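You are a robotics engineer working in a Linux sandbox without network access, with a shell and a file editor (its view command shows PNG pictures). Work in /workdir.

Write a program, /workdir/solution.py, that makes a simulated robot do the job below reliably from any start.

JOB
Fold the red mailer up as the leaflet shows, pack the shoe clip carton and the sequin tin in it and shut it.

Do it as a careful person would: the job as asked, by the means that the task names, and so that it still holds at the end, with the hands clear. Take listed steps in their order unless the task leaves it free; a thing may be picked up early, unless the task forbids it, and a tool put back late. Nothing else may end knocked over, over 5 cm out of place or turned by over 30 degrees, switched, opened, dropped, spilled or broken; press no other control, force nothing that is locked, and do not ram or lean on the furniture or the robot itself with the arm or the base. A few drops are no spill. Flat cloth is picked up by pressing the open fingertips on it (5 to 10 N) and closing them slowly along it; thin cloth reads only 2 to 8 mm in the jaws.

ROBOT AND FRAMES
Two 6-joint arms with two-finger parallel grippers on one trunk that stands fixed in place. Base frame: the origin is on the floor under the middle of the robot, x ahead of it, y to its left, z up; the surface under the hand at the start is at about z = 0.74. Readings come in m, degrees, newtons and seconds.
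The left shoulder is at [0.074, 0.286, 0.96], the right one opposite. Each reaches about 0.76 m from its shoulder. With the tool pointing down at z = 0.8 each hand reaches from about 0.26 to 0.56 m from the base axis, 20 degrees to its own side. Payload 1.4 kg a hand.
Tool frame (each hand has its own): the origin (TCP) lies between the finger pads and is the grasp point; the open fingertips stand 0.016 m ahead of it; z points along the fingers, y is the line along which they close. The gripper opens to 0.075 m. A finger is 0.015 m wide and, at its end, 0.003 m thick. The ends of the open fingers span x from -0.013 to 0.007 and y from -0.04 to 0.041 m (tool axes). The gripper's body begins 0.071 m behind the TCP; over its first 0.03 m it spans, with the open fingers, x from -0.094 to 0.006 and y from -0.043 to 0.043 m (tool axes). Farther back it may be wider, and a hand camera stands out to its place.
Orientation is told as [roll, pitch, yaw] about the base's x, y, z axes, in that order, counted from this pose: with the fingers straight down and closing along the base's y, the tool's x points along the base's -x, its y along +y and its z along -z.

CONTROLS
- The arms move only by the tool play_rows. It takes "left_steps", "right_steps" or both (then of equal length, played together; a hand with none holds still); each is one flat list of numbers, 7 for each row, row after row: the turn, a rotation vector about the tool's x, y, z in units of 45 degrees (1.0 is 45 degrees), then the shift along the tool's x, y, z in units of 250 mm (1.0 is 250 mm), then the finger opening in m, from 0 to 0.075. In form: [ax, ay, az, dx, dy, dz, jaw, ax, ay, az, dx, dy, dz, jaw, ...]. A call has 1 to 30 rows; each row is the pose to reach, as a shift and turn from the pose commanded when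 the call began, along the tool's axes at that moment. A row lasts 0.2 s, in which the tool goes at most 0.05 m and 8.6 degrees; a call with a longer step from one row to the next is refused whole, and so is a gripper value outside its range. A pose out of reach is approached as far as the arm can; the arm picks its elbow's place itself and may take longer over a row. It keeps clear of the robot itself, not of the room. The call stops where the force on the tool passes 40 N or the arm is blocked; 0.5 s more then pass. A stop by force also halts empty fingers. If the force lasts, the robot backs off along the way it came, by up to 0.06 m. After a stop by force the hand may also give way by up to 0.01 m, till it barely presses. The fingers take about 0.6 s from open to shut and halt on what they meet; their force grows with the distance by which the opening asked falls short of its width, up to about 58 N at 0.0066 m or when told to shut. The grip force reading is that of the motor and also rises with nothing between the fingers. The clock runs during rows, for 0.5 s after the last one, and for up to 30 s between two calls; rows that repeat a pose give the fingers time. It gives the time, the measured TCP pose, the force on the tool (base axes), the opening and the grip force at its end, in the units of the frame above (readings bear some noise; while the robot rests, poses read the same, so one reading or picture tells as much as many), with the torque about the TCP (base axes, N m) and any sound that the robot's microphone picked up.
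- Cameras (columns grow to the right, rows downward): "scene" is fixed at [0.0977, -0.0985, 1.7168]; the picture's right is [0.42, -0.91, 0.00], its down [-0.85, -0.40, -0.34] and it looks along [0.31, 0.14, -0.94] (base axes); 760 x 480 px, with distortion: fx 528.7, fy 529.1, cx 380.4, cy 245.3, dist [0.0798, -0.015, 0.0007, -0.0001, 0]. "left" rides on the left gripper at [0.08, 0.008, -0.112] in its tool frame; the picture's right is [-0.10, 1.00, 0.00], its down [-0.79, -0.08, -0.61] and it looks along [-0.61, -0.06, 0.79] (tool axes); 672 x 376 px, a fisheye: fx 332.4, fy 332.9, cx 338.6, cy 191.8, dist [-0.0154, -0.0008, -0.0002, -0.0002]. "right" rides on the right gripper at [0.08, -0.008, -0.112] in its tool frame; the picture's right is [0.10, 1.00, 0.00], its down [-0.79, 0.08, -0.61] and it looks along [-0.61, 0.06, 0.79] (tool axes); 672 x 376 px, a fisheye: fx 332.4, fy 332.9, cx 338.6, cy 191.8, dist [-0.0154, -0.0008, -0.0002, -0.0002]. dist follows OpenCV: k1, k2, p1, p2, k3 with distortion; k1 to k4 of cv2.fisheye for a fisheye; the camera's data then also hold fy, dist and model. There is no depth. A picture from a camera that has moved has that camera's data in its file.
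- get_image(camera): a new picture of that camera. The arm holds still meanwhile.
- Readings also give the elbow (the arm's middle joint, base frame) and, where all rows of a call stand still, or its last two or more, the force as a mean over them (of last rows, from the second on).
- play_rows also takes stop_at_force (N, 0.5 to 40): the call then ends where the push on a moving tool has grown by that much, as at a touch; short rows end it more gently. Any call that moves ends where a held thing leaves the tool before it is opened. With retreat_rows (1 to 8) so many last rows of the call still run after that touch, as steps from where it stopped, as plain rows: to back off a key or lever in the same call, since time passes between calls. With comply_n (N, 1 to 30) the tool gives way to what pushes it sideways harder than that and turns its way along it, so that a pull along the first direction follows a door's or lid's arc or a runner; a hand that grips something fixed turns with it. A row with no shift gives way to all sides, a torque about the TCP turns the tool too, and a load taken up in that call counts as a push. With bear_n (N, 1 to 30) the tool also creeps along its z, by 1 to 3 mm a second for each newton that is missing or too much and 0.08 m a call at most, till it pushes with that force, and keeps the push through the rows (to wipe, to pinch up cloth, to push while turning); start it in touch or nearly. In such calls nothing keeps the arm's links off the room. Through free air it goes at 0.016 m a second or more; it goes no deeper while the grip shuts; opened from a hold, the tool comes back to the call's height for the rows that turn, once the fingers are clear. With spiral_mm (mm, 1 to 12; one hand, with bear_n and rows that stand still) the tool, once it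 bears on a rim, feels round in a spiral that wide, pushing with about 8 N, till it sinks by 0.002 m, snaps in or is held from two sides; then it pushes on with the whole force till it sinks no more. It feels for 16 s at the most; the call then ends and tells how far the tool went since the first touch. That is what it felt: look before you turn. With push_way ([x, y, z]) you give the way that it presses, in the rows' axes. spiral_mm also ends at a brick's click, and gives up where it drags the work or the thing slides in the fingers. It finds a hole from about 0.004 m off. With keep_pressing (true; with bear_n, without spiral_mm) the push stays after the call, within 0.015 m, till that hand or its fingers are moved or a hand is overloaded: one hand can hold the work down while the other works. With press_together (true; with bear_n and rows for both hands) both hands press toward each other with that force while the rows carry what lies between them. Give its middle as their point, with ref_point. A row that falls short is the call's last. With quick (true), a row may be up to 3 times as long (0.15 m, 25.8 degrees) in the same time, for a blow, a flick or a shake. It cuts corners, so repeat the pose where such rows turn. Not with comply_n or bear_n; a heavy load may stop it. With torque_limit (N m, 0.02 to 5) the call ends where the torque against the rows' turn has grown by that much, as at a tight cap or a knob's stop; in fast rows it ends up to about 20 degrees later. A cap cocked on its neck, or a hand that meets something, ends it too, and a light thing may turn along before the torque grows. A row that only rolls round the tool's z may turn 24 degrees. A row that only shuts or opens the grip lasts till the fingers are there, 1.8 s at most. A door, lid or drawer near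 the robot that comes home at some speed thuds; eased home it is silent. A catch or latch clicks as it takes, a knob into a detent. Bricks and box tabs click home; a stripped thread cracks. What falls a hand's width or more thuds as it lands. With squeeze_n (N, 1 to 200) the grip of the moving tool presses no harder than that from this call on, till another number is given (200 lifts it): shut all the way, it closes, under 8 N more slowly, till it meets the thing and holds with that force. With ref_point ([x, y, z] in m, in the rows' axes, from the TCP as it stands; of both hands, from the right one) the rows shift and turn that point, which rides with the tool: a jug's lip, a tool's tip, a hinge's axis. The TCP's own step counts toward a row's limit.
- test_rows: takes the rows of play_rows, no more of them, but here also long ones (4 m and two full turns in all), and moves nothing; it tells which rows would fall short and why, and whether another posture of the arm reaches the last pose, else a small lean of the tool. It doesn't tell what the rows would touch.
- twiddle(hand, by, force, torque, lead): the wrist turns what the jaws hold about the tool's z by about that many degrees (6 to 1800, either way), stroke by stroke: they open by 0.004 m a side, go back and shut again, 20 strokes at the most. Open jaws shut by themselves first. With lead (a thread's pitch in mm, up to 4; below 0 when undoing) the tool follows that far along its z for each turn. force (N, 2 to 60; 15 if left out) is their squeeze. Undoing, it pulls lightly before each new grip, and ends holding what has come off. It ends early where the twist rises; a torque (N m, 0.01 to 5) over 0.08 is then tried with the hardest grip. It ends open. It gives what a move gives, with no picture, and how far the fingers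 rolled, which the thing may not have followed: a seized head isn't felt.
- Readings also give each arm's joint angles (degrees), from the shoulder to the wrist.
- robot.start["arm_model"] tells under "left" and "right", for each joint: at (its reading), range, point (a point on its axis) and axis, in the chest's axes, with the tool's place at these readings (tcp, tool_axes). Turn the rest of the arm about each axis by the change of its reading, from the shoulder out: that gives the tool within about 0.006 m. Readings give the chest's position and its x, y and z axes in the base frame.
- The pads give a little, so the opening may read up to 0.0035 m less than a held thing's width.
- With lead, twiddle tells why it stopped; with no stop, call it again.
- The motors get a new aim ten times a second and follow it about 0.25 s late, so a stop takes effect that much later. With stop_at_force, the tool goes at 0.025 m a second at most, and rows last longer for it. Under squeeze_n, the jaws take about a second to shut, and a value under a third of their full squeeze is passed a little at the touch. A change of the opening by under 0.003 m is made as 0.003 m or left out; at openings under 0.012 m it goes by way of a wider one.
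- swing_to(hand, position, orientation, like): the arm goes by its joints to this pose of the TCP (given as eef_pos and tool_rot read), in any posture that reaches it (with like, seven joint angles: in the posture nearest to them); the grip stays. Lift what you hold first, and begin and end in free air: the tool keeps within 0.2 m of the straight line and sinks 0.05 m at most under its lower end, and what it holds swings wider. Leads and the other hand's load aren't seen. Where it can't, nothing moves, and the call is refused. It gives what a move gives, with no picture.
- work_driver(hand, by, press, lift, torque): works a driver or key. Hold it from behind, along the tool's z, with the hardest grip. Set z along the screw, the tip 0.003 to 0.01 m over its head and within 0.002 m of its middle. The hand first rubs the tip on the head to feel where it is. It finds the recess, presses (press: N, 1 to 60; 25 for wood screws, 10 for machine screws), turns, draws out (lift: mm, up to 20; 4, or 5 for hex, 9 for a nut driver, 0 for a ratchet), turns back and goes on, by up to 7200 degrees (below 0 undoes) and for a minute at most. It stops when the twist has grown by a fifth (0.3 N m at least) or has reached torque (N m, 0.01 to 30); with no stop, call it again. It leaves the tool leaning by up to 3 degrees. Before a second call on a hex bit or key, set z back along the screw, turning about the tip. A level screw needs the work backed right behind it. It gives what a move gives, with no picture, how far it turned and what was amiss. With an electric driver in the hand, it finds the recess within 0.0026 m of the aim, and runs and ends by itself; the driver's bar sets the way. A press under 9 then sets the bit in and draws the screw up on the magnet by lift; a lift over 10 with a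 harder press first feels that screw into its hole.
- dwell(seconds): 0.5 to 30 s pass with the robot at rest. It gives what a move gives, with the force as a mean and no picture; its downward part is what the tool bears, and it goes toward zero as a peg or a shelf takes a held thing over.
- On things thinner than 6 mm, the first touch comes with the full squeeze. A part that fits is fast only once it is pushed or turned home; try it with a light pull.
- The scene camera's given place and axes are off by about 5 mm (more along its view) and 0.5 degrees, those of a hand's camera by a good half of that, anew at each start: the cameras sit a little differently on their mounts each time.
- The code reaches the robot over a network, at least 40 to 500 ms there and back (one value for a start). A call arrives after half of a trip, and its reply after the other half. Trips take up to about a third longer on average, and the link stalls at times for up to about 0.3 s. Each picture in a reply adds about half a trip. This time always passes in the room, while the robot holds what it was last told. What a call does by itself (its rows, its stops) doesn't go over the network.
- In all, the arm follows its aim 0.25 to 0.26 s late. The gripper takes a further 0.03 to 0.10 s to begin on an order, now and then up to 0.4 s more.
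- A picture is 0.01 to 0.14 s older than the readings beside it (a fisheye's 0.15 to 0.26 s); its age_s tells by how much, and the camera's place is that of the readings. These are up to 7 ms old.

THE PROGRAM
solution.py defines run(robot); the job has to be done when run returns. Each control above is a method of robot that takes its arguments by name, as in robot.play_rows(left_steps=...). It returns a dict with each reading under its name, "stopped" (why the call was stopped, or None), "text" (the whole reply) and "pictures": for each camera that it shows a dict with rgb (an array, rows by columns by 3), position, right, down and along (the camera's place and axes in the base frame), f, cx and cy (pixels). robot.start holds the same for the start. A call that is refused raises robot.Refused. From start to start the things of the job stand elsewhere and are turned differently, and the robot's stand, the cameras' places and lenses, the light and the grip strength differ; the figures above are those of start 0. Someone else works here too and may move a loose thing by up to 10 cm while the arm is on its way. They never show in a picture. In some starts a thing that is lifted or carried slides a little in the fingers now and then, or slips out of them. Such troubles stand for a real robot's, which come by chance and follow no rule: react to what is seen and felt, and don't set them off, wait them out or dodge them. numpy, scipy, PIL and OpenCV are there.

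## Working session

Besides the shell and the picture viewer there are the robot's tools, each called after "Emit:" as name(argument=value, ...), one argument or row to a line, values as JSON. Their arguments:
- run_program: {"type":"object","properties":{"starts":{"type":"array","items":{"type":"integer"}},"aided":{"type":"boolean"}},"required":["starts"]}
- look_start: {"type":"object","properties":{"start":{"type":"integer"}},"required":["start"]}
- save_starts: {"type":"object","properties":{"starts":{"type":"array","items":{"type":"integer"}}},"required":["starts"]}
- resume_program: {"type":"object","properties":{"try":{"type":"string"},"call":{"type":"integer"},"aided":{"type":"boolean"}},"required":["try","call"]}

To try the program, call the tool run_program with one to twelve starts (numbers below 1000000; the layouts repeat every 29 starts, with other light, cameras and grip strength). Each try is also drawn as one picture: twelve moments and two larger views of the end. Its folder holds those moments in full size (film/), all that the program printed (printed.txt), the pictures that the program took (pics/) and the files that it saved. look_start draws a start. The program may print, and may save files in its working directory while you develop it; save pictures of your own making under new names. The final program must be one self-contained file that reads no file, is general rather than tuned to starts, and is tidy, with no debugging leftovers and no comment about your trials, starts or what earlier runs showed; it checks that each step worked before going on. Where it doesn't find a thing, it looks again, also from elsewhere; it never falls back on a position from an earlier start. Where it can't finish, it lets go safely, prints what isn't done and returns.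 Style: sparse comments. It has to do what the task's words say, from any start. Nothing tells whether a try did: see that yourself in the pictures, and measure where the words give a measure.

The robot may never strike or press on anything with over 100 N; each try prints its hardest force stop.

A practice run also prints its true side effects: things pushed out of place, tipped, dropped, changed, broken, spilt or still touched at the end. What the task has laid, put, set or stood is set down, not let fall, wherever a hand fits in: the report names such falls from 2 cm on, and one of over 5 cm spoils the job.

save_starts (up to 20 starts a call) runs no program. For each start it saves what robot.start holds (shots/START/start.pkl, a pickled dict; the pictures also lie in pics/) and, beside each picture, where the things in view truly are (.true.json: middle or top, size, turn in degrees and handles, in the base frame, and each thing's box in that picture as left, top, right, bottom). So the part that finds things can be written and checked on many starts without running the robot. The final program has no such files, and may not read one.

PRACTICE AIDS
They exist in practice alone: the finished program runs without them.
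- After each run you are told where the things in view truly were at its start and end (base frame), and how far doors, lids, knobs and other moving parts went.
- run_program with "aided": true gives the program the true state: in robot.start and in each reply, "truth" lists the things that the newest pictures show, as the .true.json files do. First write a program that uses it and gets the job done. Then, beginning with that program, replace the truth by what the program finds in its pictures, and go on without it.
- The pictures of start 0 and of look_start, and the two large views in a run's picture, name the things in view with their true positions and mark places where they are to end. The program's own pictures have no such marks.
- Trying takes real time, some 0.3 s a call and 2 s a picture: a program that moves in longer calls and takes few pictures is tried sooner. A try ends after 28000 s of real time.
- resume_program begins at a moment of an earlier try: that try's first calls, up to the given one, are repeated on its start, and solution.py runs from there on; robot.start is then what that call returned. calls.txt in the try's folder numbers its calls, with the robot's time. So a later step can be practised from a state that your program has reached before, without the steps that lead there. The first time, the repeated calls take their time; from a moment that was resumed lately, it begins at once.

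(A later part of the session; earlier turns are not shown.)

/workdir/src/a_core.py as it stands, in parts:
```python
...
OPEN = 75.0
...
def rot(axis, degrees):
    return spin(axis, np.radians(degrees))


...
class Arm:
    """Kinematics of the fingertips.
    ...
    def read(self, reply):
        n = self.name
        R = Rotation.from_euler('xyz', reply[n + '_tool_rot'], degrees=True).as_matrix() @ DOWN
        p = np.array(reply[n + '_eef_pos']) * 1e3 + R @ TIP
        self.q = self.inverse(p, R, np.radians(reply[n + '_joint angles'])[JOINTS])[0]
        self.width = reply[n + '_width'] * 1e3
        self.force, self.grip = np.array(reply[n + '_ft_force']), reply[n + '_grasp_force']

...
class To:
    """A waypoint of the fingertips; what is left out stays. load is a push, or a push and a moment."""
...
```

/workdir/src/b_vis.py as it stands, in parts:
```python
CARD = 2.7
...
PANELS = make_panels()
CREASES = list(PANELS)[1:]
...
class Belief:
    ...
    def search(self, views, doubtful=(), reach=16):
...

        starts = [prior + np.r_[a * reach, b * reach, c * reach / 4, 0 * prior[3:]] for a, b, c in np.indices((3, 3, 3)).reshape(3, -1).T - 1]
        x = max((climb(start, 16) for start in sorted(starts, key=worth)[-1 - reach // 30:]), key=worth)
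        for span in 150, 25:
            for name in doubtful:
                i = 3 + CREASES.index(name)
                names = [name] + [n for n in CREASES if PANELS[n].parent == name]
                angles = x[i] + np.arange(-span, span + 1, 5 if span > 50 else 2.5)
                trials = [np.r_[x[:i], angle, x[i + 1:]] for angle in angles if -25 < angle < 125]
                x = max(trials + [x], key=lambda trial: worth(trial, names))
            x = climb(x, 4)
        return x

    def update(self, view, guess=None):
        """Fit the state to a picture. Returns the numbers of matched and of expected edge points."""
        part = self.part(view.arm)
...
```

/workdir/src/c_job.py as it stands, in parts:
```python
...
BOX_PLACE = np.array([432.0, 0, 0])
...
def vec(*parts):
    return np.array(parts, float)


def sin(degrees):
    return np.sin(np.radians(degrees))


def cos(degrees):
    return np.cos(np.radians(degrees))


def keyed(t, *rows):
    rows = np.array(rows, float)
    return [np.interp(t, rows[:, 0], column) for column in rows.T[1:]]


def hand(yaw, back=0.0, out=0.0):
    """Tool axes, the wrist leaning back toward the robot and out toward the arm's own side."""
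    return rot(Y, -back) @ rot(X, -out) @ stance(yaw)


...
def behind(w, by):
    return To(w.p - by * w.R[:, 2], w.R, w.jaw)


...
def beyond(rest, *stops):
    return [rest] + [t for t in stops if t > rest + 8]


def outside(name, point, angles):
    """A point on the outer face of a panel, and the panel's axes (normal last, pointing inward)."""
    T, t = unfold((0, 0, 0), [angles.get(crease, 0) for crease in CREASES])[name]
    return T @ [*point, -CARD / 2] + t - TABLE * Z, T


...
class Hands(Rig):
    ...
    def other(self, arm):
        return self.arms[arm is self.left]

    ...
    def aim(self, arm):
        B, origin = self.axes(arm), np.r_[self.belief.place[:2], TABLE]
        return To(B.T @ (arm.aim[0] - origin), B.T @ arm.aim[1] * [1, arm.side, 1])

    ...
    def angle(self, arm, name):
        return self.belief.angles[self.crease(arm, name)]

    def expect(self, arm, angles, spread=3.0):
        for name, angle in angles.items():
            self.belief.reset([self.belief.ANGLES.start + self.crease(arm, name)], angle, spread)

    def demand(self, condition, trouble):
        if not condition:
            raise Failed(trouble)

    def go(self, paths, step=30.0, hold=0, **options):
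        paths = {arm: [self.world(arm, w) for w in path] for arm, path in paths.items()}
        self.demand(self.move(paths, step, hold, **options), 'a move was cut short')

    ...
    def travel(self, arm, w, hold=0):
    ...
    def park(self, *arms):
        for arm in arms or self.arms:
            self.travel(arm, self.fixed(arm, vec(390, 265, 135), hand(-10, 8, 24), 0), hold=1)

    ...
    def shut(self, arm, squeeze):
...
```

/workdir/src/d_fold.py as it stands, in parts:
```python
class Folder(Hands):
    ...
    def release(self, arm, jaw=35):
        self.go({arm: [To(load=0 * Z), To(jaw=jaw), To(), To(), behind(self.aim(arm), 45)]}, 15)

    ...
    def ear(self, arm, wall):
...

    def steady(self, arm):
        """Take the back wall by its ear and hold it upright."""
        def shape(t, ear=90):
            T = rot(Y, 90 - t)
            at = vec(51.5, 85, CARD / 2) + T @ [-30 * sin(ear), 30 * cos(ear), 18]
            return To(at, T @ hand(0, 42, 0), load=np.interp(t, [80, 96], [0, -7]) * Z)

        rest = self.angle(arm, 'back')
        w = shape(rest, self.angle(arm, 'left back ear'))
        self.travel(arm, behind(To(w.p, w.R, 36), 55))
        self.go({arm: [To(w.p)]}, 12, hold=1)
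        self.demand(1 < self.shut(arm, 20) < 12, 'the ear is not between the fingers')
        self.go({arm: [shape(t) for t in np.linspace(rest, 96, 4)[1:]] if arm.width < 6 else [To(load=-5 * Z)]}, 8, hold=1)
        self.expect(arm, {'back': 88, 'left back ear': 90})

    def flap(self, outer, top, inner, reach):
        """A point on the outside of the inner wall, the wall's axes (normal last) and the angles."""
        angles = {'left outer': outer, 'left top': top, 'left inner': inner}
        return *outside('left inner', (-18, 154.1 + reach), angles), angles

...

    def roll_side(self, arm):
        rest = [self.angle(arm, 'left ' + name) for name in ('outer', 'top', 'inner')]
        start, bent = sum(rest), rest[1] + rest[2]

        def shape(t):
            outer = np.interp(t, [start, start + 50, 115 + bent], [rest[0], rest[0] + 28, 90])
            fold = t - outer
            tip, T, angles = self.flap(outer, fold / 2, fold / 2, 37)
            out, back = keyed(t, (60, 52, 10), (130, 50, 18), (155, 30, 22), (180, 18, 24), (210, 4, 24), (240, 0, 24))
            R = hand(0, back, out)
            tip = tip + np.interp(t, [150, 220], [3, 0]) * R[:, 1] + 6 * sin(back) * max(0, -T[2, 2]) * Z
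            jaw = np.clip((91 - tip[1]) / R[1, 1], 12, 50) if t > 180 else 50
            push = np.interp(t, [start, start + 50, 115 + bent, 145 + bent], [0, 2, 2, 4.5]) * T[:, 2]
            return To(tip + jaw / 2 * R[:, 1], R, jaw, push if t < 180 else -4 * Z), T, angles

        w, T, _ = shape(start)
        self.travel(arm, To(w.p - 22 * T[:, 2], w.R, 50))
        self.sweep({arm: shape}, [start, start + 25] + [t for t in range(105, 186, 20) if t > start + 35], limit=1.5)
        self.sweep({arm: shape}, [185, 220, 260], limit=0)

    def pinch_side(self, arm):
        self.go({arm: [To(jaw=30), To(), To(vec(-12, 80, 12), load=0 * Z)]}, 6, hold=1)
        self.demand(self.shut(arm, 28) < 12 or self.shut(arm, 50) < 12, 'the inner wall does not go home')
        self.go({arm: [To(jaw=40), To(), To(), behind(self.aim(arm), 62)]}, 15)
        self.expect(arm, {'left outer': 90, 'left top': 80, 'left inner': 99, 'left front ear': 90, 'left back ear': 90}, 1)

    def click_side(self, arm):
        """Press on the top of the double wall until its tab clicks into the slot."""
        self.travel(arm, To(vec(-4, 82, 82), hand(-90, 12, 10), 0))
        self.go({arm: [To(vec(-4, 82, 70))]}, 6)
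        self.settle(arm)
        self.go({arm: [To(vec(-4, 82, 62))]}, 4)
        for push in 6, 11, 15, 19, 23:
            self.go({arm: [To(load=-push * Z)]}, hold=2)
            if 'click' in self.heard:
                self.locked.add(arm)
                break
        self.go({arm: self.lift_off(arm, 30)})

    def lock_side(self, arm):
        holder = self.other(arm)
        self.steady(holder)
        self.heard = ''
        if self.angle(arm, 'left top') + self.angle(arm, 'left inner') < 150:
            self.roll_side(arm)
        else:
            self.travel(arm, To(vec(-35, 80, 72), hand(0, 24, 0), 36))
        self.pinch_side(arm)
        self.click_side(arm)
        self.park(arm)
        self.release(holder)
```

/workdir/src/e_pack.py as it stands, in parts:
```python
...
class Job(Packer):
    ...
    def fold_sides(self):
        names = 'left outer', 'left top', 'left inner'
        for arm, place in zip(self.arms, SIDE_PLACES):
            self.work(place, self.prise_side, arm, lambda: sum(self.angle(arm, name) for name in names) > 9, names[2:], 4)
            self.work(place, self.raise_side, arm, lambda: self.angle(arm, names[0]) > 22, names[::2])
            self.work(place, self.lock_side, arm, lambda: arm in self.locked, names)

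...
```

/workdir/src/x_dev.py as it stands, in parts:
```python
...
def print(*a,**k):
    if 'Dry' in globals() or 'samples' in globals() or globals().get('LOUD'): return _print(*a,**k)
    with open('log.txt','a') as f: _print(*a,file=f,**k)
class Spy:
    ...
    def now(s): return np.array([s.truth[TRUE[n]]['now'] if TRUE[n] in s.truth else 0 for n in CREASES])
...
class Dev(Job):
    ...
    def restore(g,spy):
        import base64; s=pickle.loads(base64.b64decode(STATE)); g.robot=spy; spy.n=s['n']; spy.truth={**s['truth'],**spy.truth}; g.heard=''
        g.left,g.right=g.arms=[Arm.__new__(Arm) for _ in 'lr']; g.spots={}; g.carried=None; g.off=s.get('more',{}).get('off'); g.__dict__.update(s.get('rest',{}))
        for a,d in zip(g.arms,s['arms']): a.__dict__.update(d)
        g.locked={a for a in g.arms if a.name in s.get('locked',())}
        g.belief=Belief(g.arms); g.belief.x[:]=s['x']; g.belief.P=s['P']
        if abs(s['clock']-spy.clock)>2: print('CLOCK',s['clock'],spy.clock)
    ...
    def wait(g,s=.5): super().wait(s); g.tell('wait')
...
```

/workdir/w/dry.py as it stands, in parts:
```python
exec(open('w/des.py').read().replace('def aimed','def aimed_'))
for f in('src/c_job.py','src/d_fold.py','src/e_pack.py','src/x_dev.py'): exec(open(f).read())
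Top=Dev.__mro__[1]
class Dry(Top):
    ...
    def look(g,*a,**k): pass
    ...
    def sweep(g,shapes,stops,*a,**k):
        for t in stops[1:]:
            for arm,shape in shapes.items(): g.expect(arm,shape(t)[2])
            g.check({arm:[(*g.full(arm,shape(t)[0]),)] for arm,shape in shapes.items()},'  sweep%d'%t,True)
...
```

```bash
cd /workdir && cat > mk <<'E'
cat src/a_core.py src/b_vis.py src/c_job.py src/d_fold.py src/e_pack.py src/x_dev.py $1 > solution.py
shift
echo "STATES=[]" >> solution.py
while [ -n "$1" ]; do echo "STATES.append('$(base64 -w0 runs/$1/state_$2.pkl)')" >> solution.py; shift; shift; done
python -m py_compile solution.py
E
python - <<'E'
s=open('src/x_dev.py').read()
s=s.replace("s=pickle.loads(base64.b64decode(STATE));","s=min((pickle.loads(base64.b64decode(t)) for t in STATES),key=lambda s:abs(s['clock']-spy.clock)+np.abs(s['arms'][0]['q']-Arm(spy.start,'left').q).sum()*99);")
open('src/x_dev.py','w').write(s)
s=open('src/d_fold.py').read()
a=s.index("    def steady(self, arm):"); b=s.index("    def flap(")
s=s[:a]+'''    def steady(self, arm):
        """Take the back wall by its ear and hold it upright."""
        def shape(t, ear=90):
            T = rot(Y, 90 - t)
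            at = vec(51.5, 85, CARD / 2) + T @ [-28 * sin(ear), 28 * cos(ear), 32]
            return To(at, T @ hand(0, 42, 0), load=np.r_[-8 * Z, 90 * Y] * np.interp(t, [rest, 88], [0, 1]))

        rest = min(self.angle(arm, 'back'), 87)
        w = shape(rest, self.angle(arm, 'left back ear'))
        self.travel(arm, behind(To(w.p, w.R, 36), 45))
        self.go({arm: [To(w.p)]}, 12, hold=1)
        self.demand(1 < self.shut(arm, 35) < 12, 'the ear is not between the fingers')
        self.go({arm: [shape(t) for t in np.linspace(rest, 88, 4)[1:]] if arm.width < 6 else [To(load=-6 * Z)]}, 8, hold=1)
        self.expect(arm, {'back': 88, 'left back ear': 90})

'''+s[b:]
a=s.index("    def pinch_side(self, arm):"); b=s.index("    def click_side(")
s=s[:a]+'''    def pinch_side(self, arm):
        """Squeeze the double wall together and stroke the inner wall down, so that its tab drops into the slot."""
        self.go({arm: [To(jaw=30), To(), To(vec(-12, 81, 22), load=0 * Z)]}, 6, hold=1)
        self.demand(self.shut(arm, 30) < 12 or self.shut(arm, 50) < 12, 'the inner wall does not go home')
        self.go({arm: [To(), To(), To(load=-8 * Z), To(vec(-12, 83, 14), load=-20 * Z, step=3)]}, hold=3, squeeze_n=9)
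        self.go({arm: [To(load=-3 * Z), To(jaw=14), To(), To(jaw=40, load=0 * Z), To(), behind(self.aim(arm), 62)]}, 15)
        self.expect(arm, {'left outer': 90, 'left top': 80, 'left inner': 99, 'left front ear': 90, 'left back ear': 90}, 1)

'''+s[b:]
open('src/d_fold.py','w').write(s)
E
cat > w/e52.py <<'E'
def run(robot):
    g=Dev(robot); g.quiet=False; L,R=g.arms
    try:
        g.steady(R); g.heard=''; g.roll_side(L); g.pinch_side(L); g.wait(1)
        if g.robot.now()[CREASES.index('left outer')]>80: g.click_side(L)
    except Failed as e: print(e)
E
./mk w/e52.py 078_start0 330 078_start19 388 078_start21 366 078_start16 359
```

```text
(no output)
```

Emit:
resume_program(
  try="runs/078_start0",
  call=330,
  aided=true,
)

```text
start 0: the program ran to its end; ended at 653 s after 14 calls; force stops 0; side effects: mailer left front ear is still touched; mailer right back ear is still touched; mailer left roll is still touched; mailer left inner is still touched; picture: runs/079_start0/film.png
truly, at the start (base frame, m): red mailer middle [0.334, -0.085, 0.741], turned -80.0 degrees; shoe clip carton middle [0.344, -0.351, 0.748], turned 165.0 degrees; red mailer inside top [0.337, -0.085, 0.743], turned -80.0 degrees; sequin tin middle [0.37, 0.195, 0.748], turned -64.0 degrees; red mailer left wall top middle [0.307, 0.063, 0.741], turned to -0.0 degrees (shut 90.0, open 0.0); red mailer left outer wall middle [0.313, 0.031, 0.741], turned to -0.0 degrees (shut 90.0, open 0.0); red mailer left front ear middle [0.237, 0.007, 0.741], turned to -0.0 degrees (shut 90.0, open 0.0); red mailer left inner wall middle [0.302, 0.095, 0.741], turned to -0.0 degrees (shut 90.0, open 0.0); red mailer left back ear middle [0.393, 0.034, 0.741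], turned to 0.0 degrees (shut 90.0, open 0.0); red mailer right front ear middle [0.274, -0.205, 0.741], turned to -0.0 degrees (shut 90.0, open 0.0); red mailer right wall top middle [0.36, -0.234, 0.741], turned to -0.0 degrees (shut 90.0, open 0.0); red mailer right inner wall middle [0.365, -0.266, 0.741], turned to -0.0 degrees (shut 90.0, open 0.0); red mailer front wall middle [0.254, -0.099, 0.741], turned to 0.0 degrees (shut 90.0, open 0.0); red mailer right outer wall middle [0.354, -0.202, 0.741], turned to -0.0 degrees (shut 90.0, open 0.0); red mailer back wall middle [0.413, -0.071, 0.741], turned to -0.0 degrees (shut 90.0, open 0.0); red mailer right back ear middle [0.43, -0.178, 0.741], turned to 0.0 degrees (shut 90.0, open 0.0)
truly, at the end (base frame, m): red mailer middle [0.432, -0.014, 0.741], turned -86.0 degrees; shoe clip carton middle [0.404, -0.384, 0.748], turned -140.0 degrees; red mailer inside top [0.436, -0.013, 0.743], turned -86.0 degrees; sequin tin middle [0.401, 0.391, 0.748], turned -33.0 degrees; red mailer right back ear middle [0.468, -0.095, 0.77], turned to 92.5 degrees (shut 90.0, open 0.0); red mailer left wall top middle [0.424, 0.086, 0.803], turned to 5.2 degrees (shut 90.0, open 0.0); red mailer left front ear middle [0.39, 0.07, 0.774], turned to 86.3 degrees (shut 90.0, open 0.0); red mailer left outer wall middle [0.424, 0.08, 0.771], turned to 78.8 degrees (shut 90.0, open 0.0); red mailer left inner wall middle [0.424, 0.08, 0.834], turned to 19.7 degrees (shut 90.0, open 0.0); red mailer right front ear middle [0.403, -0.104, 0.774], turned to 83.3 degrees (shut 90.0, open 0.0); red mailer right outer wall middle [0.441, -0.131, 0.742], turned to 0.2 degrees (shut 90.0, open 0.0); red mailer left back ear middle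 [0.455, 0.074, 0.77], turned to 88.2 degrees (shut 90.0, open 0.0); red mailer right lid wing middle [0.494, -0.108, 0.851], turned to -0.5 degrees (shut 90.0, open 0.0); red mailer right wall top middle [0.443, -0.164, 0.742], turned to 0.3 degrees (shut 90.0, open 0.0); red mailer back wall middle [0.484, -0.01, 0.771], turned to 88.3 degrees (shut 90.0, open 0.0); red mailer left lid wing middle [0.478, 0.089, 0.851], turned to 2.0 degrees (shut 90.0, open 0.0)
truly, parts that move: red mailer left wall top turns from 90 (shut) to 0 (open) degrees: -0 at the start, -0.1 to 17.6 on the way, 5.2 at the end; red mailer left outer wall turns from 90 (shut) to 0 (open) degrees: -0 at the start, -0.3 to 79.3 on the way, 78.8 at the end; red mailer left front ear turns from 90 (shut) to 0 (open) degrees: -0 at the start, -37.6 to 149.1 on the way, 86.3 at the end; red mailer left inner wall turns from 90 (shut) to 0 (open) degrees: -0 at the start, -0 to 51.5 on the way, 19.7 at the end; red mailer left back ear turns from 90 (shut) to 0 (open) degrees: 0 at the start, -16.7 to 134.6 on the way, 88.2 at the end; red mailer right front ear turns from 90 (shut) to 0 (open) degrees: -0 at the start, -37.6 to 149.1 on the way, 83.3 at the end; red mailer right wall top turns from 90 (shut) to 0 (open) degrees: -0 at the start, -0 to 0.5 on the way, 0.3 at the end; red mailer right inner wall turns from 90 (shut) to 0 (open) degrees: -0 at the start, -0 to -0 on the way, -0 at the end
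```

```bash
cd /workdir; ls -d runs/079*; cut -c1-130 runs/079*/log.txt
```

```text
runs/079_start0
#331 steady r[29 91 85]e[-3 -2 -3] | fr83 ba64 lfe83 lbe75 lo36 li17 lw2 rfe83 rbe78 box[435 -6 3 0] 
#332 steady r[41 91 42]e[-1 0 -1] |  
#333 steady r[41 91 42]e[-2 -1 -1] w2.4 | rbe89 box[437 -10 2 0] 
#334 wait |  
#335 steady r[25 85 34]e[0 3 -2] w2.4 | ba89 
#336 roll_side l[-14 198 37]e[0 -1 -1] | lo17 
#337 roll_side l[-13 154 68]e[0 1 0] | lt7 li25 
#338 roll_side l[-12 125 76]e[-1 3 -2] | lbe78 lo21 lt18 li52 
#339 roll_side l[-12 94 78]e[1 0 1] | lbe87 lo66 lt5 li25 
#340 roll_side l[-12 78 74]e[1 2 -4] | lfe86 lo74 li22 
#341 roll_side l[-13 73 68]e[-15 9 -16] | lfe83 lo62 rbe93 box[432 -13 5 0] 
#342 roll_side l[-15 69 60]e[-10 10 -11] | lo67 
#343 roll_side l[-18 72 42]e[-7 22 -6] | lo58 lt9 li38 
#344 roll_side l[-22 84 45]e[0 1 -2] | lfe86 lo79 lt5 li20 stopped in row 7 (left hand): the held thing left the tool; the command
#344 DEMAND roll_side: a move was cut short ], [0.0, 1.0, 0.0001], [-0.0003, -0.0001, 1.0]]
stopped in row 7 (left hand): the held thing left the tool; the commanded pose is now the measured one
a move was cut short
```

```bash
cd /workdir && python - <<'E'
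s=open('src/d_fold.py').read()
a=s.index("    def steady(self, arm):"); b=s.index("    def flap(")
s=s[:a]+'''    def steady(self, arm):
        """Hold the mailer down by its back ear. Returns the waypoints that then set the back wall upright."""
        def shape(t, ear=90):
            T = rot(Y, 90 - t)
            at = vec(51.5, 85, CARD / 2) + T @ [-28 * sin(ear), 28 * cos(ear), 32]
            moment = np.interp(t, [rest, 88], [0, 130])
            return To(at, T @ hand(0, 42, 0), load=np.r_[-8 * Z, (8 * (51.5 - at[0]) - moment) * Y])

        rest = min(self.angle(arm, 'back'), 87)
        w = shape(rest, self.angle(arm, 'left back ear'))
        self.travel(arm, behind(To(w.p, w.R, 36), 45))
        self.go({arm: [To(w.p)]}, 12, hold=1)
        self.demand(1 < self.shut(arm, 35) < 12, 'the ear is not between the fingers')
        self.go({arm: [To(load=-4 * Z), shape(rest) if arm.width < 6 else To(load=-7 * Z)]}, 8)
        return [shape(t) for t in np.linspace(rest, 88, 4)[1:]] if arm.width < 6 else [To()]

'''+s[b:]
a=s.index("    def roll_side(self, arm):"); b=s.index("    def pinch_side(")
s=s[:a]+'''    def stand_side(self, arm):
        """Where the flap is bent over already, the outer finger stands the wall up and the other passes over the flap."""
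        rest = self.angle(arm, 'left outer')

        def shape(t):
            outer, out, jaw = keyed(t, (20, 20, 69, OPEN), (45, 45, 53, OPEN), (65, 65, 38, OPEN), (90, 90, 38, 68),
                                    (115, 90, 34, 50))
            angles, R = {'left outer': outer}, hand(0, 22, out)
            tip, T = outside('left outer', (-14, 138), angles)
            return To(tip - jaw / 2 * R[:, 1], R, jaw, np.interp(t - rest, [0, 40], [0, 3.8]) * T[:, 2]), T, angles

        w, T, _ = shape(rest)
        w = To(w.p - 8 * T[:, 2], w.R, OPEN)
        self.travel(arm, behind(w, 40))
        self.go({arm: [w]}, 10)
        self.sweep({arm: shape}, beyond(rest, 65, 90, 115), limit=1)

    def roll_side(self, arm, upright):
        rest = [self.angle(arm, 'left ' + name) for name in ('outer', 'top', 'inner')]
        bent = min(rest[1] + rest[2], 60)
        start = rest[0] + bent

        def shape(t):
            outer = np.interp(t, [start, start + 50, 115 + bent], [rest[0], rest[0] + 28, 90]) if t < 180 else 90
            fold = t - outer
            tip, T, angles = self.flap(outer, fold / 2, fold / 2, 37)
            out, back = keyed(t, (60, 52, 10), (130, 50, 18), (155, 30, 22), (180, 18, 24), (210, 4, 24), (240, 0, 24))
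            R = hand(0, back, out)
            tip = tip + np.interp(t, [150, 220], [3, 0]) * R[:, 1] + 6 * sin(back) * max(0, -T[2, 2]) * Z
            jaw = np.clip((91 - tip[1]) / R[1, 1], 12, 50) if t > 180 else 50
            push = np.interp(t, [start, start + 50], [0, 2]) + np.interp(t - bent, [115, 145], [0, 2.5])
            return To(tip + jaw / 2 * R[:, 1], R, jaw, push * T[:, 2] if t < 180 else -4 * Z), T, angles

        if bent < 60:
            w, T, _ = shape(start)
            self.travel(arm, To(w.p - 22 * T[:, 2], w.R, 50))
            self.sweep({arm: shape}, [start, start + 25] + [t for t in range(105, 186, 20) if t > start + 35], limit=1.5)
        else:
            self.stand_side(arm)
        self.sweep({arm: shape}, [185, 205], limit=0)
        self.go({self.other(arm): upright}, 8, hold=1)
        self.expect(arm, {'back': 88})
        self.sweep({arm: shape}, [205, 230, 260], limit=0)

'''+s[b:]
a=s.index("    def lock_side(self, arm):")
s=s[:a]+'''    def lock_side(self, arm):
        holder = self.other(arm)
        upright = self.steady(holder)
        self.heard = ''
        if self.angle(arm, 'left outer') < 80:
            self.roll_side(arm, upright)
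            self.pinch_side(arm)
            self.park(arm)
            self.look(arm, None, doubtful=['left top'])
        else:
            self.go({holder: upright}, 8, hold=1)
        if self.angle(arm, 'left outer') > 80:
            self.click_side(arm)
            self.park(arm)
        self.release(holder)
'''
open('src/d_fold.py','w').write(s)
s=open('src/b_vis.py').read()
s=s.replace("""                trials = [np.r_[x[:i], angle, x[i + 1:]] for angle in angles if -25 < angle < 125]
""","""                trials = [np.r_[x[:i], angle, x[i + 1:]] for angle in angles if -25 < angle < 125]
                if name.endswith('top'):
                    names = [PANELS[name].parent, *names]
                    grid = np.mgrid[-3:4, -4:5].reshape(2, -1).T * ([14, 22] if span > 50 else [3, 5])
                    grid = grid + ([48, 92] if span > 50 else [x[i - 1], x[i] + x[i + 1]])
                    trials = [np.r_[x[:i - 1], outer, 0.44 * fold, 0.56 * fold, x[i + 2:]] for outer, fold in grid]
""")
open('src/b_vis.py','w').write(s)
s=open('src/e_pack.py').read()
s=s.replace("lambda: arm in self.locked, names)","lambda: arm in self.locked, ['left top', 'back'], 4)")
open('src/e_pack.py','w').write(s)
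E
cat > w/d35.py <<'E'
exec(open('w/dry.py').read())
for A in dict(lo=37,lt=1,li=17),dict(lo=45,lt=45,li=62),dict(lo=51,lt=2,li=75),dict(lo=35,lt=50,li=70):
    print('==',A); g=Dry(BOX_PLACE,fr=85,ba=75,lfe=83,lbe=79,rfe=83,rbe=79,**A); g.spots=dict(tin=vec(410,385,0),carton=vec(410,-385,40)); g.park(); g.click_side=lambda a:0; g.lock_side(g.L)
E
python w/d35.py | cut -c1-200
```

```text
== {'lo': 37, 'lt': 1, 'li': 17}
steady:230 r lid6@[33 90 39] rw6@[33 90 39]
steady:232 r lid6@[33 90 39] rw6@[33 90 39] tip-rbe0@[33 90 39]
roll_side:301 r rbe7@[30 85 38] tip-rbe0@[30 85 38]
  sweep230 l gap17l4/l4 lfe2 lo2 lt4
  sweep260 l gap22l4/l4 lfe2 lo1 lt3 li4
pinch_side:307 l gap22l4/l4@[-18 82 25] lfe6@[-12 81 22] lo6@[-12 81 22] lt8@[-12 81 22]
pinch_side:309 l gap23l4/l4@[-12 81 22] lfe0@[-12 81 22] lo0@[-12 81 22] lt0@[-12 81 22] li0@[-12 81 22] tip-lfe0@[-12 81 22] tip-lo0@[-12 81 22] tip-li0@[-12 81 22] lbe7@[-12 83 14]
pinch_side:310 l lfe0@[-12 83 14] lbe7@[-12 83 14] lo0@[-12 83 14] lt0@[-12 83 14] li0@[-12 83 14] tip-lfe0@[-12 83 14] tip-lo0@[-12 83 14] tip-li0@[-12 83 14] tip-lbe2@[-12 83 14] gap21l4/l4@[-22 83 
release:172 r lid7@[25 85 34] rw7@[25 85 34] tip-rbe0@[25 85 34]
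== {'lo': 45, 'lt': 45, 'li': 62}
steady:230 r lid6@[33 90 39] rw6@[33 90 39]
steady:232 r lid6@[33 90 39] rw6@[33 90 39] tip-rbe0@[33 90 39]
roll_side:301 r rbe7@[30 85 38] tip-rbe0@[30 85 38]
  sweep230 l gap17l4/l4 lfe2 lo2 lt4
  sweep260 l gap22l4/l4 lfe2 lo1 lt3 li4
pinch_side:307 l gap22l4/l4@[-18 82 25] lfe6@[-12 81 22] lo6@[-12 81 22] lt8@[-12 81 22]
pinch_side:309 l gap23l4/l4@[-12 81 22] lfe0@[-12 81 22] lo0@[-12 81 22] lt0@[-12 81 22] li0@[-12 81 22] tip-lfe0@[-12 81 22] tip-lo0@[-12 81 22] tip-li0@[-12 81 22] lbe7@[-12 83 14]
pinch_side:310 l lfe0@[-12 83 14] lbe7@[-12 83 14] lo0@[-12 83 14] lt0@[-12 83 14] li0@[-12 83 14] tip-lfe0@[-12 83 14] tip-lo0@[-12 83 14] tip-li0@[-12 83 14] tip-lbe2@[-12 83 14] gap21l4/l4@[-22 83 
release:172 r lid7@[25 85 34] rw7@[25 85 34] tip-rbe0@[25 85 34]
== {'lo': 51, 'lt': 2, 'li': 75}
steady:230 r lid6@[33 90 39] rw6@[33 90 39]
steady:232 r lid6@[33 90 39] rw6@[33 90 39] tip-rbe0@[33 90 39]
stand_side:275 l tip-li1@[-28 112 68] li3@[-25 102 60]
roll_side:301 r rbe7@[30 85 38] tip-rbe0@[30 85 38]
  sweep230 l gap17l4/l4 lfe2 lo2 lt4
  sweep260 l gap22l4/l4 lfe2 lo1 lt3 li4
pinch_side:307 l gap22l4/l4@[-18 82 25] lfe6@[-12 81 22] lo6@[-12 81 22] lt8@[-12 81 22]
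pinch_side:309 l gap23l4/l4@[-12 81 22] lfe0@[-12 81 22] lo0@[-12 81 22] lt0@[-12 81 22] li0@[-12 81 22] tip-lfe0@[-12 81 22] tip-lo0@[-12 81 22] tip-li0@[-12 81 22] lbe7@[-12 83 14]
pinch_side:310 l lfe0@[-12 83 14] lbe7@[-12 83 14] lo0@[-12 83 14] lt0@[-12 83 14] li0@[-12 83 14] tip-lfe0@[-12 83 14] tip-lo0@[-12 83 14] tip-li0@[-12 83 14] tip-lbe2@[-12 83 14] gap21l4/l4@[-22 83 
release:172 r lid7@[25 85 34] rw7@[25 85 34] tip-rbe0@[25 85 34]
== {'lo': 35, 'lt': 50, 'li': 70}
steady:230 r lid6@[33 90 39] rw6@[33 90 39]
steady:232 r lid6@[33 90 39] rw6@[33 90 39] tip-rbe0@[33 90 39]
roll_side:301 r rbe7@[30 85 38] tip-rbe0@[30 85 38]
  sweep230 l gap17l4/l4 lfe2 lo2 lt4
  sweep260 l gap22l4/l4 lfe2 lo1 lt3 li4
pinch_side:307 l gap22l4/l4@[-18 82 25] lfe6@[-12 81 22] lo6@[-12 81 22] lt8@[-12 81 22]
pinch_side:309 l gap23l4/l4@[-12 81 22] lfe0@[-12 81 22] lo0@[-12 81 22] lt0@[-12 81 22] li0@[-12 81 22] tip-lfe0@[-12 81 22] tip-lo0@[-12 81 22] tip-li0@[-12 81 22] lbe7@[-12 83 14]
pinch_side:310 l lfe0@[-12 83 14] lbe7@[-12 83 14] lo0@[-12 83 14] lt0@[-12 83 14] li0@[-12 83 14] tip-lfe0@[-12 83 14] tip-lo0@[-12 83 14] tip-li0@[-12 83 14] tip-lbe2@[-12 83 14] gap21l4/l4@[-22 83 
release:172 r lid7@[25 85 34] rw7@[25 85 34] tip-rbe0@[25 85 34]
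```

```bash
cd /workdir && wc src/*.py && cat src/c_job.py
```

```text
  341  2117 15623 src/a_core.py
  439  3020 22800 src/b_vis.py
  285  1697 12994 src/c_job.py
  340  2274 17061 src/d_fold.py
  316  1842 15480 src/e_pack.py
   14    42   379 src/f_run.py
  113   572  7442 src/x_dev.py
 1848 11564 91779 total


# Work on the mailer is written for the left arm in the mailer's own axes (u, v, height above
# the table) and mirrored for the right arm, so v always grows toward the arm's own side.
BLANK_PLACE = np.array([394.0, 0, 17])
FRONT_PLACE = np.array([434.0, 0, 3])
BACK_PLACE = np.array([421.0, 0, 11])
BOX_PLACE = np.array([432.0, 0, 0])
SIDE_PLACES = BOX_PLACE, BOX_PLACE + 42 * Y
CLOSING_PLACE = np.array([412.0, 0, 25])
VANTAGES = [(340, 240, 10), (410, 330, 0), (350, 150, 18), (330, 400, 18)]
WIDTHS = {'carton': 47, 'tin': 52}
EAR_IN = 68


def vec(*parts):
    return np.array(parts, float)


def sin(degrees):
    return np.sin(np.radians(degrees))


def cos(degrees):
    return np.cos(np.radians(degrees))


def keyed(t, *rows):
    rows = np.array(rows, float)
    return [np.interp(t, rows[:, 0], column) for column in rows.T[1:]]


def hand(yaw, back=0.0, out=0.0):
    """Tool axes, the wrist leaning back toward the robot and out toward the arm's own side."""
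    return rot(Y, -back) @ rot(X, -out) @ stance(yaw)


def rod(lean, bearing):
    return stance(bearing - 90, lean, bearing)


def slant(T, sweep, toe):
    """A way in from the side, swept toward the crease of a panel with the axes T and toed in toward it."""
    return T @ [-cos(toe) * sin(sweep), -cos(toe) * cos(sweep), sin(toe)]


def behind(w, by):
    return To(w.p - by * w.R[:, 2], w.R, w.jaw)


def unloaded(shape, *stops):
    return [To(w.p, w.R, w.jaw, 0 * Z) for w in (shape(t)[0] for t in stops)]


def beyond(rest, *stops):
    return [rest] + [t for t in stops if t > rest + 8]


def outside(name, point, angles):
    """A point on the outer face of a panel, and the panel's axes (normal last, pointing inward)."""
    T, t = unfold((0, 0, 0), [angles.get(crease, 0) for crease in CREASES])[name]
    return T @ [*point, -CARD / 2] + t - TABLE * Z, T


def against(name, point, R, angles, moment):
    """Shut fingers on the outside of a panel, turning it about its crease."""
    panel = PANELS[name]
    p, T = outside(name, point, angles)
    f = np.linspace(0, 1, 60)[:, None, None]
    skin = np.concatenate([(h[:4] * (1 - f) + h[4:8] * f).reshape(-1, 3) for h in hand_hulls(p, R, 0, 1)[3:]])
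    skin = (skin - p) @ T + [*point, 0]
    over = (skin @ panel.normals.T < (panel.outline * panel.normals).sum(1)).all(1)
    lever = np.linalg.norm(np.cross(panel.axis, [*point, 0] - panel.pivot))
    return To(p - T[:, 2] * skin[over, 2].max(), R, 0, moment / lever * T[:, 2]), T, angles


class Hands(Rig):
    """Moves in the mailer's axes."""

    def __init__(self, robot):
        super().__init__(robot)
        self.belief = Belief(self.arms)
        self.spots = {}

    def other(self, arm):
        return self.arms[arm is self.left]

    def axes(self, arm):
        return rot(Z, self.belief.place[2]) * [1, arm.side, 1]

    def world(self, arm, w):
        B, origin = self.axes(arm), np.r_[self.belief.place[:2], TABLE]
        return To(None if w.p is None else origin + B @ w.p, None if w.R is None else B @ w.R * [1, arm.side, 1], w.jaw,
                  None if w.load is None else np.r_[B @ w.load[:3], arm.side * B @ w.load[3:]], w.step)

    def aim(self, arm):
        B, origin = self.axes(arm), np.r_[self.belief.place[:2], TABLE]
        return To(B.T @ (arm.aim[0] - origin), B.T @ arm.aim[1] * [1, arm.side, 1])

    def fixed(self, arm, p, R, jaw=None):
        """A waypoint that is tied to the table, not to the mailer (mirrored all the same)."""
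        turn = self.axes(arm).T * [1, arm.side, 1]
        return To(turn @ p - self.axes(arm).T @ [*self.belief.place[:2], 0], turn @ R, jaw)

    def crease(self, arm, name):
        return CREASES.index(name.replace('left', arm.name) if arm else name)

    def angle(self, arm, name):
        return self.belief.angles[self.crease(arm, name)]

    def expect(self, arm, angles, spread=3.0):
        for name, angle in angles.items():
            self.belief.reset([self.belief.ANGLES.start + self.crease(arm, name)], angle, spread)

    def demand(self, condition, trouble):
        if not condition:
            raise Failed(trouble)

    def go(self, paths, step=30.0, hold=0, **options):
        paths = {arm: [self.world(arm, w) for w in path] for arm, path in paths.items()}
        self.demand(self.move(paths, step, hold, **options), 'a move was cut short')

    def room(self, arm, postures, jaws):
        """For each posture, the least gap between the arm and everything else."""
        other = self.other(arm)
        read = np.array([arm.balls(q, jaw) for q, jaw in zip(postures, jaws)])
        P = np.array([arm.balls(q, jaw, True) for q, jaw in zip(postures, jaws)])
        x, y, z = np.moveaxis(P, -1, 0)
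        beside = cdist(read.reshape(-1, 3), other.balls(other.q, other.width)) - BALLS[:, 5]
        trunk = read[..., 0] - np.where(np.abs(read[..., 1]) < 140, 184, 170) + 999 * (BALLS[:, 0] == 3)
        gaps = [z - TABLE, trunk, beside.min(1).reshape(x.shape) - 10,
                np.maximum(z - TABLE - 260, 665 - x), np.max([z - TABLE - 100, 400 + y, 490 - x], 0)]
        for name, (R, t) in unfold(self.belief.place, self.belief.angles).items():
            panel, local = PANELS[name], (P - t) @ R
            beyond = (local @ panel.normals.T - (panel.outline * panel.normals).sum(1)).max(-1)
            gaps.append(np.hypot(beyond.clip(0), local[..., 2]) - CARD / 2)
        for spot in self.spots.values():
            gaps.append(np.maximum(np.hypot(x - spot[0], y - spot[1]) - 45, z - TABLE - 20))
        return (np.min(gaps, 0) - BALLS[:, 5]).min(1)

    def route(self, arm, goal, jaw):
        """Postures and openings that lead to a goal with room to spare."""
        ends, jaws = (arm.q, goal), (arm.jaw, jaw)
        tight, tips = self.room(arm, ends, jaws), [arm.pose(q) for q in ends]
        random, best = np.random.default_rng(0), (-np.inf,)
        for attempt in range(150):
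            size = min(attempt, 25) * 6
            stops = [ends[0]]
            for q, (p, R) in zip(ends, tips):
                shift = random.uniform([-0.5, -0.3, 0, 0], [0.5, 1, 1, 0.7]) * size
                via = arm.solve(p + shift[:3] * [1, arm.side, 1] - shift[3] * R[:, 2], R, q)[0]
                stops.append(via + random.normal(0, size / 1000, 6) * (attempt % 2))
            stops = np.clip(stops + [goal], arm.limits[:, 0] + 0.05, arm.limits[:, 1] - 0.05)
            legs = [np.linspace(a, b, int(np.ceil((np.abs(b - a) / [0.05, 0.05, 0.05, 0.1, 0.1, 0.12]).max())) + 1)[1:]
                    for a, b in zip(stops, stops[1:])]
            path = np.concatenate(legs + [[goal]])
            openings = np.where(np.arange(len(path)) < len(legs[0]) + len(legs[1]) // 2, *jaws)
            far = cdist([arm.forward(q)[0] for q in path], [arm.forward(q)[0] for q in ends])
            spare = (self.room(arm, path, openings) - (tight - 2 + far / 5).min(1).clip(None, 24)).min()
            best = max(best, (spare, -attempt, path, openings))
            if best[0] > -attempt / 20:
                break
        self.demand(best[0] > -12, 'no free way for the %s arm' % arm.name)
        return best[2:]

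    def travel(self, arm, w, hold=0):
        if arm.adrift or np.linalg.norm(arm.pose()[0] - arm.aim[0]) > 15:
            self.anchor(arm)
        w = self.world(arm, w)
        goal, miss = arm.solve(w.p, w.R, HOME)
        self.demand(miss < 25, 'a place is out of the %s arm\'s reach' % arm.name)
        path = [To(*arm.pose(q), jaw) for q, jaw in zip(*self.route(arm, goal, arm.jaw if w.jaw is None else w.jaw))]
        arm.slack = arm.usual
        self.demand(self.move({arm: path}, 36, hold), 'a move was cut short')

    def hold(self, arm, u, v, R, jaw, push):
        """Press the card down on the table."""
        self.travel(arm, To(vec(u, v, 25), R, jaw))
        self.go({arm: [To(vec(u, v, 10), step=8), To(vec(u, v, 3), step=4), To(load=-push * Z / 2), To(load=-push * Z)]}, hold=1)

    def lift_off(self, arm, height=20.0):
        """Waypoints that take a hand up from where it presses."""
        p = self.aim(arm).p
        return [To(load=0 * Z), To(p + 8 * Z, step=8), To(p + height * Z)]

    def park(self, *arms):
        for arm in arms or self.arms:
            self.travel(arm, self.fixed(arm, vec(390, 265, 135), hand(-10, 8, 24), 0), hold=1)

    def withdraw(self):
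        """Let go and draw the hands back, the one that holds the mailer down last."""
        for arm in sorted(self.arms, key=lambda arm: -arm.load[2]):
            p, R = arm.pose()
            if arm.load.any() or self.room(arm, [arm.q], [arm.width])[0] < 15:
                jaw = min(arm.width + 20, OPEN) if arm.width > arm.jaw + 1.5 else arm.jaw
                self.move({arm: [To(p, R, load=0 * Z), To(jaw=jaw), To(), To(), To(p - 45 * R[:, 2] + 8 * Z)]}, 12)
            self.anchor(arm)

    def recover(self, failure):
        print('Backing off: %s.' % failure)
        self.withdraw()

    def shoot(self, arm):
        """A picture from a hand's camera or, for None, from the scene camera."""
        name = arm.name if arm else 'scene'
        view = View(self.robot.get_image(camera=name)['pictures'][name], arm)
        self.belief.prepare(view)
        return view

    def see(self, arms, doubtful):
        doubtful = [CREASES[self.crease(arms[0], name)] for name in doubtful]
        return self.belief.fit([self.shoot(arm) for arm in arms], doubtful)

    def look(self, *arms, doubtful=()):
        before = self.belief.place.copy()
        self.demand(self.see(arms, doubtful), 'the mailer does not look as it should')
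        self.demand(np.abs((self.belief.place - before) * [1, 1, 3]).max() < 35, 'the mailer has moved')

    def inspect(self, arm, doubtful=()):
        """Look at the mailer from both sides and, where it does not fit, once more from higher up."""
        cameras = arm, self.other(arm), None
        self.park(*cameras[:2])
        if not self.see(cameras, doubtful):
            for other in self.arms:
                self.travel(other, self.fixed(other, vec(340, 220, 230), hand(-25, 10, 15), 0), hold=1)
            self.demand(self.see(cameras, [*doubtful, 'front', 'back', 'lid']), 'the mailer cannot be made out')

    def repeat(self, step, arm, done, doubtful=(), tries=3):
        """Do a step until the pictures show that it has worked."""
        for _ in range(tries):
            if done():
                return
            try:
                step(arm)
            except Failed as failure:
                self.recover(failure)
            self.inspect(arm, doubtful)
        self.demand(done(), 'it did not work in %d tries' % tries)

    def shut(self, arm, squeeze):
        self.go({arm: [To(jaw=0)]}, hold=5, squeeze_n=squeeze)
        for _ in range(4):
            width = arm.width
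            self.wait()
            if width - arm.width < 0.5:
                break
        return arm.width

    def sweep(self, shapes, stops, limit=2.0, step=10.0):
        """Follow panels round their creases; what the fingertips lag behind is made up by a harder push."""
        extra = {arm: np.zeros(3) for arm in shapes}
        for start, end in zip(stops, stops[1:]):
            paths = {arm: [] for arm in shapes}
            for arm, shape in shapes.items():
                for t in np.linspace(start, end, int(abs(end - start) // 8) + 2)[1:]:
                    w, T, _ = shape(t)
                    w.load[:3] += T @ extra[arm]
                    paths[arm].append(w)
            self.go(paths, step)
            for arm, shape in shapes.items():
                extra[arm] = np.clip(extra[arm] + 0.7 * (self.axes(arm) @ shape(end)[1]).T @ arm.lacking(), -limit, limit)

    def prise(self, arm, crease, way, length, R):
        """Pin the card at a crease with one finger, catch the flap's edge with the other and roll the hand to lift it."""
        def rolled(angle, width):
            T = rot(np.cross(way, Z), angle)
            half = width / 2 * T @ way
            pin = vec(*crease, CARD + 6 * abs(R[2, 0])) - np.clip(width - length, 0, 5) * way
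            return To(pin + half, T @ R, load=np.r_[-20 * Z, np.cross(half, 20 * Z) * (1 if angle > 0 else 0.2)])

        wide = min(length + 11, OPEN)
        w = rolled(-2, wide)
        self.travel(arm, To(w.p + 45 * Z, w.R, OPEN))
        self.go({arm: [To(w.p + 30 * Z, step=12)]}, hold=2)
        self.look(arm)
        self.go({arm: [To(w.p + 7 * Z, w.R, wide)]}, 6)
        self.settle(arm)
        self.go({arm: [To(w.p, step=4), w]}, hold=1)
        self.go({arm: [To(rolled(-2, length + 5).p, jaw=length - 7)]}, hold=5, squeeze_n=26)
        for angles in [7], [14], [21, 28, 35]:
            self.go({arm: [rolled(angle, max(arm.width + 3, length)) for angle in angles]}, 5)
        self.wait(3)
        w = rolled(35, length)
        self.go({arm: [To(load=w.load / 4), To(jaw=min(length + 4, OPEN), load=0 * Z), To(),
                       To(w.p - 15 * w.R[:, 2], step=8), To(w.p - 15 * w.R[:, 2] + 20 * Z)]})
```

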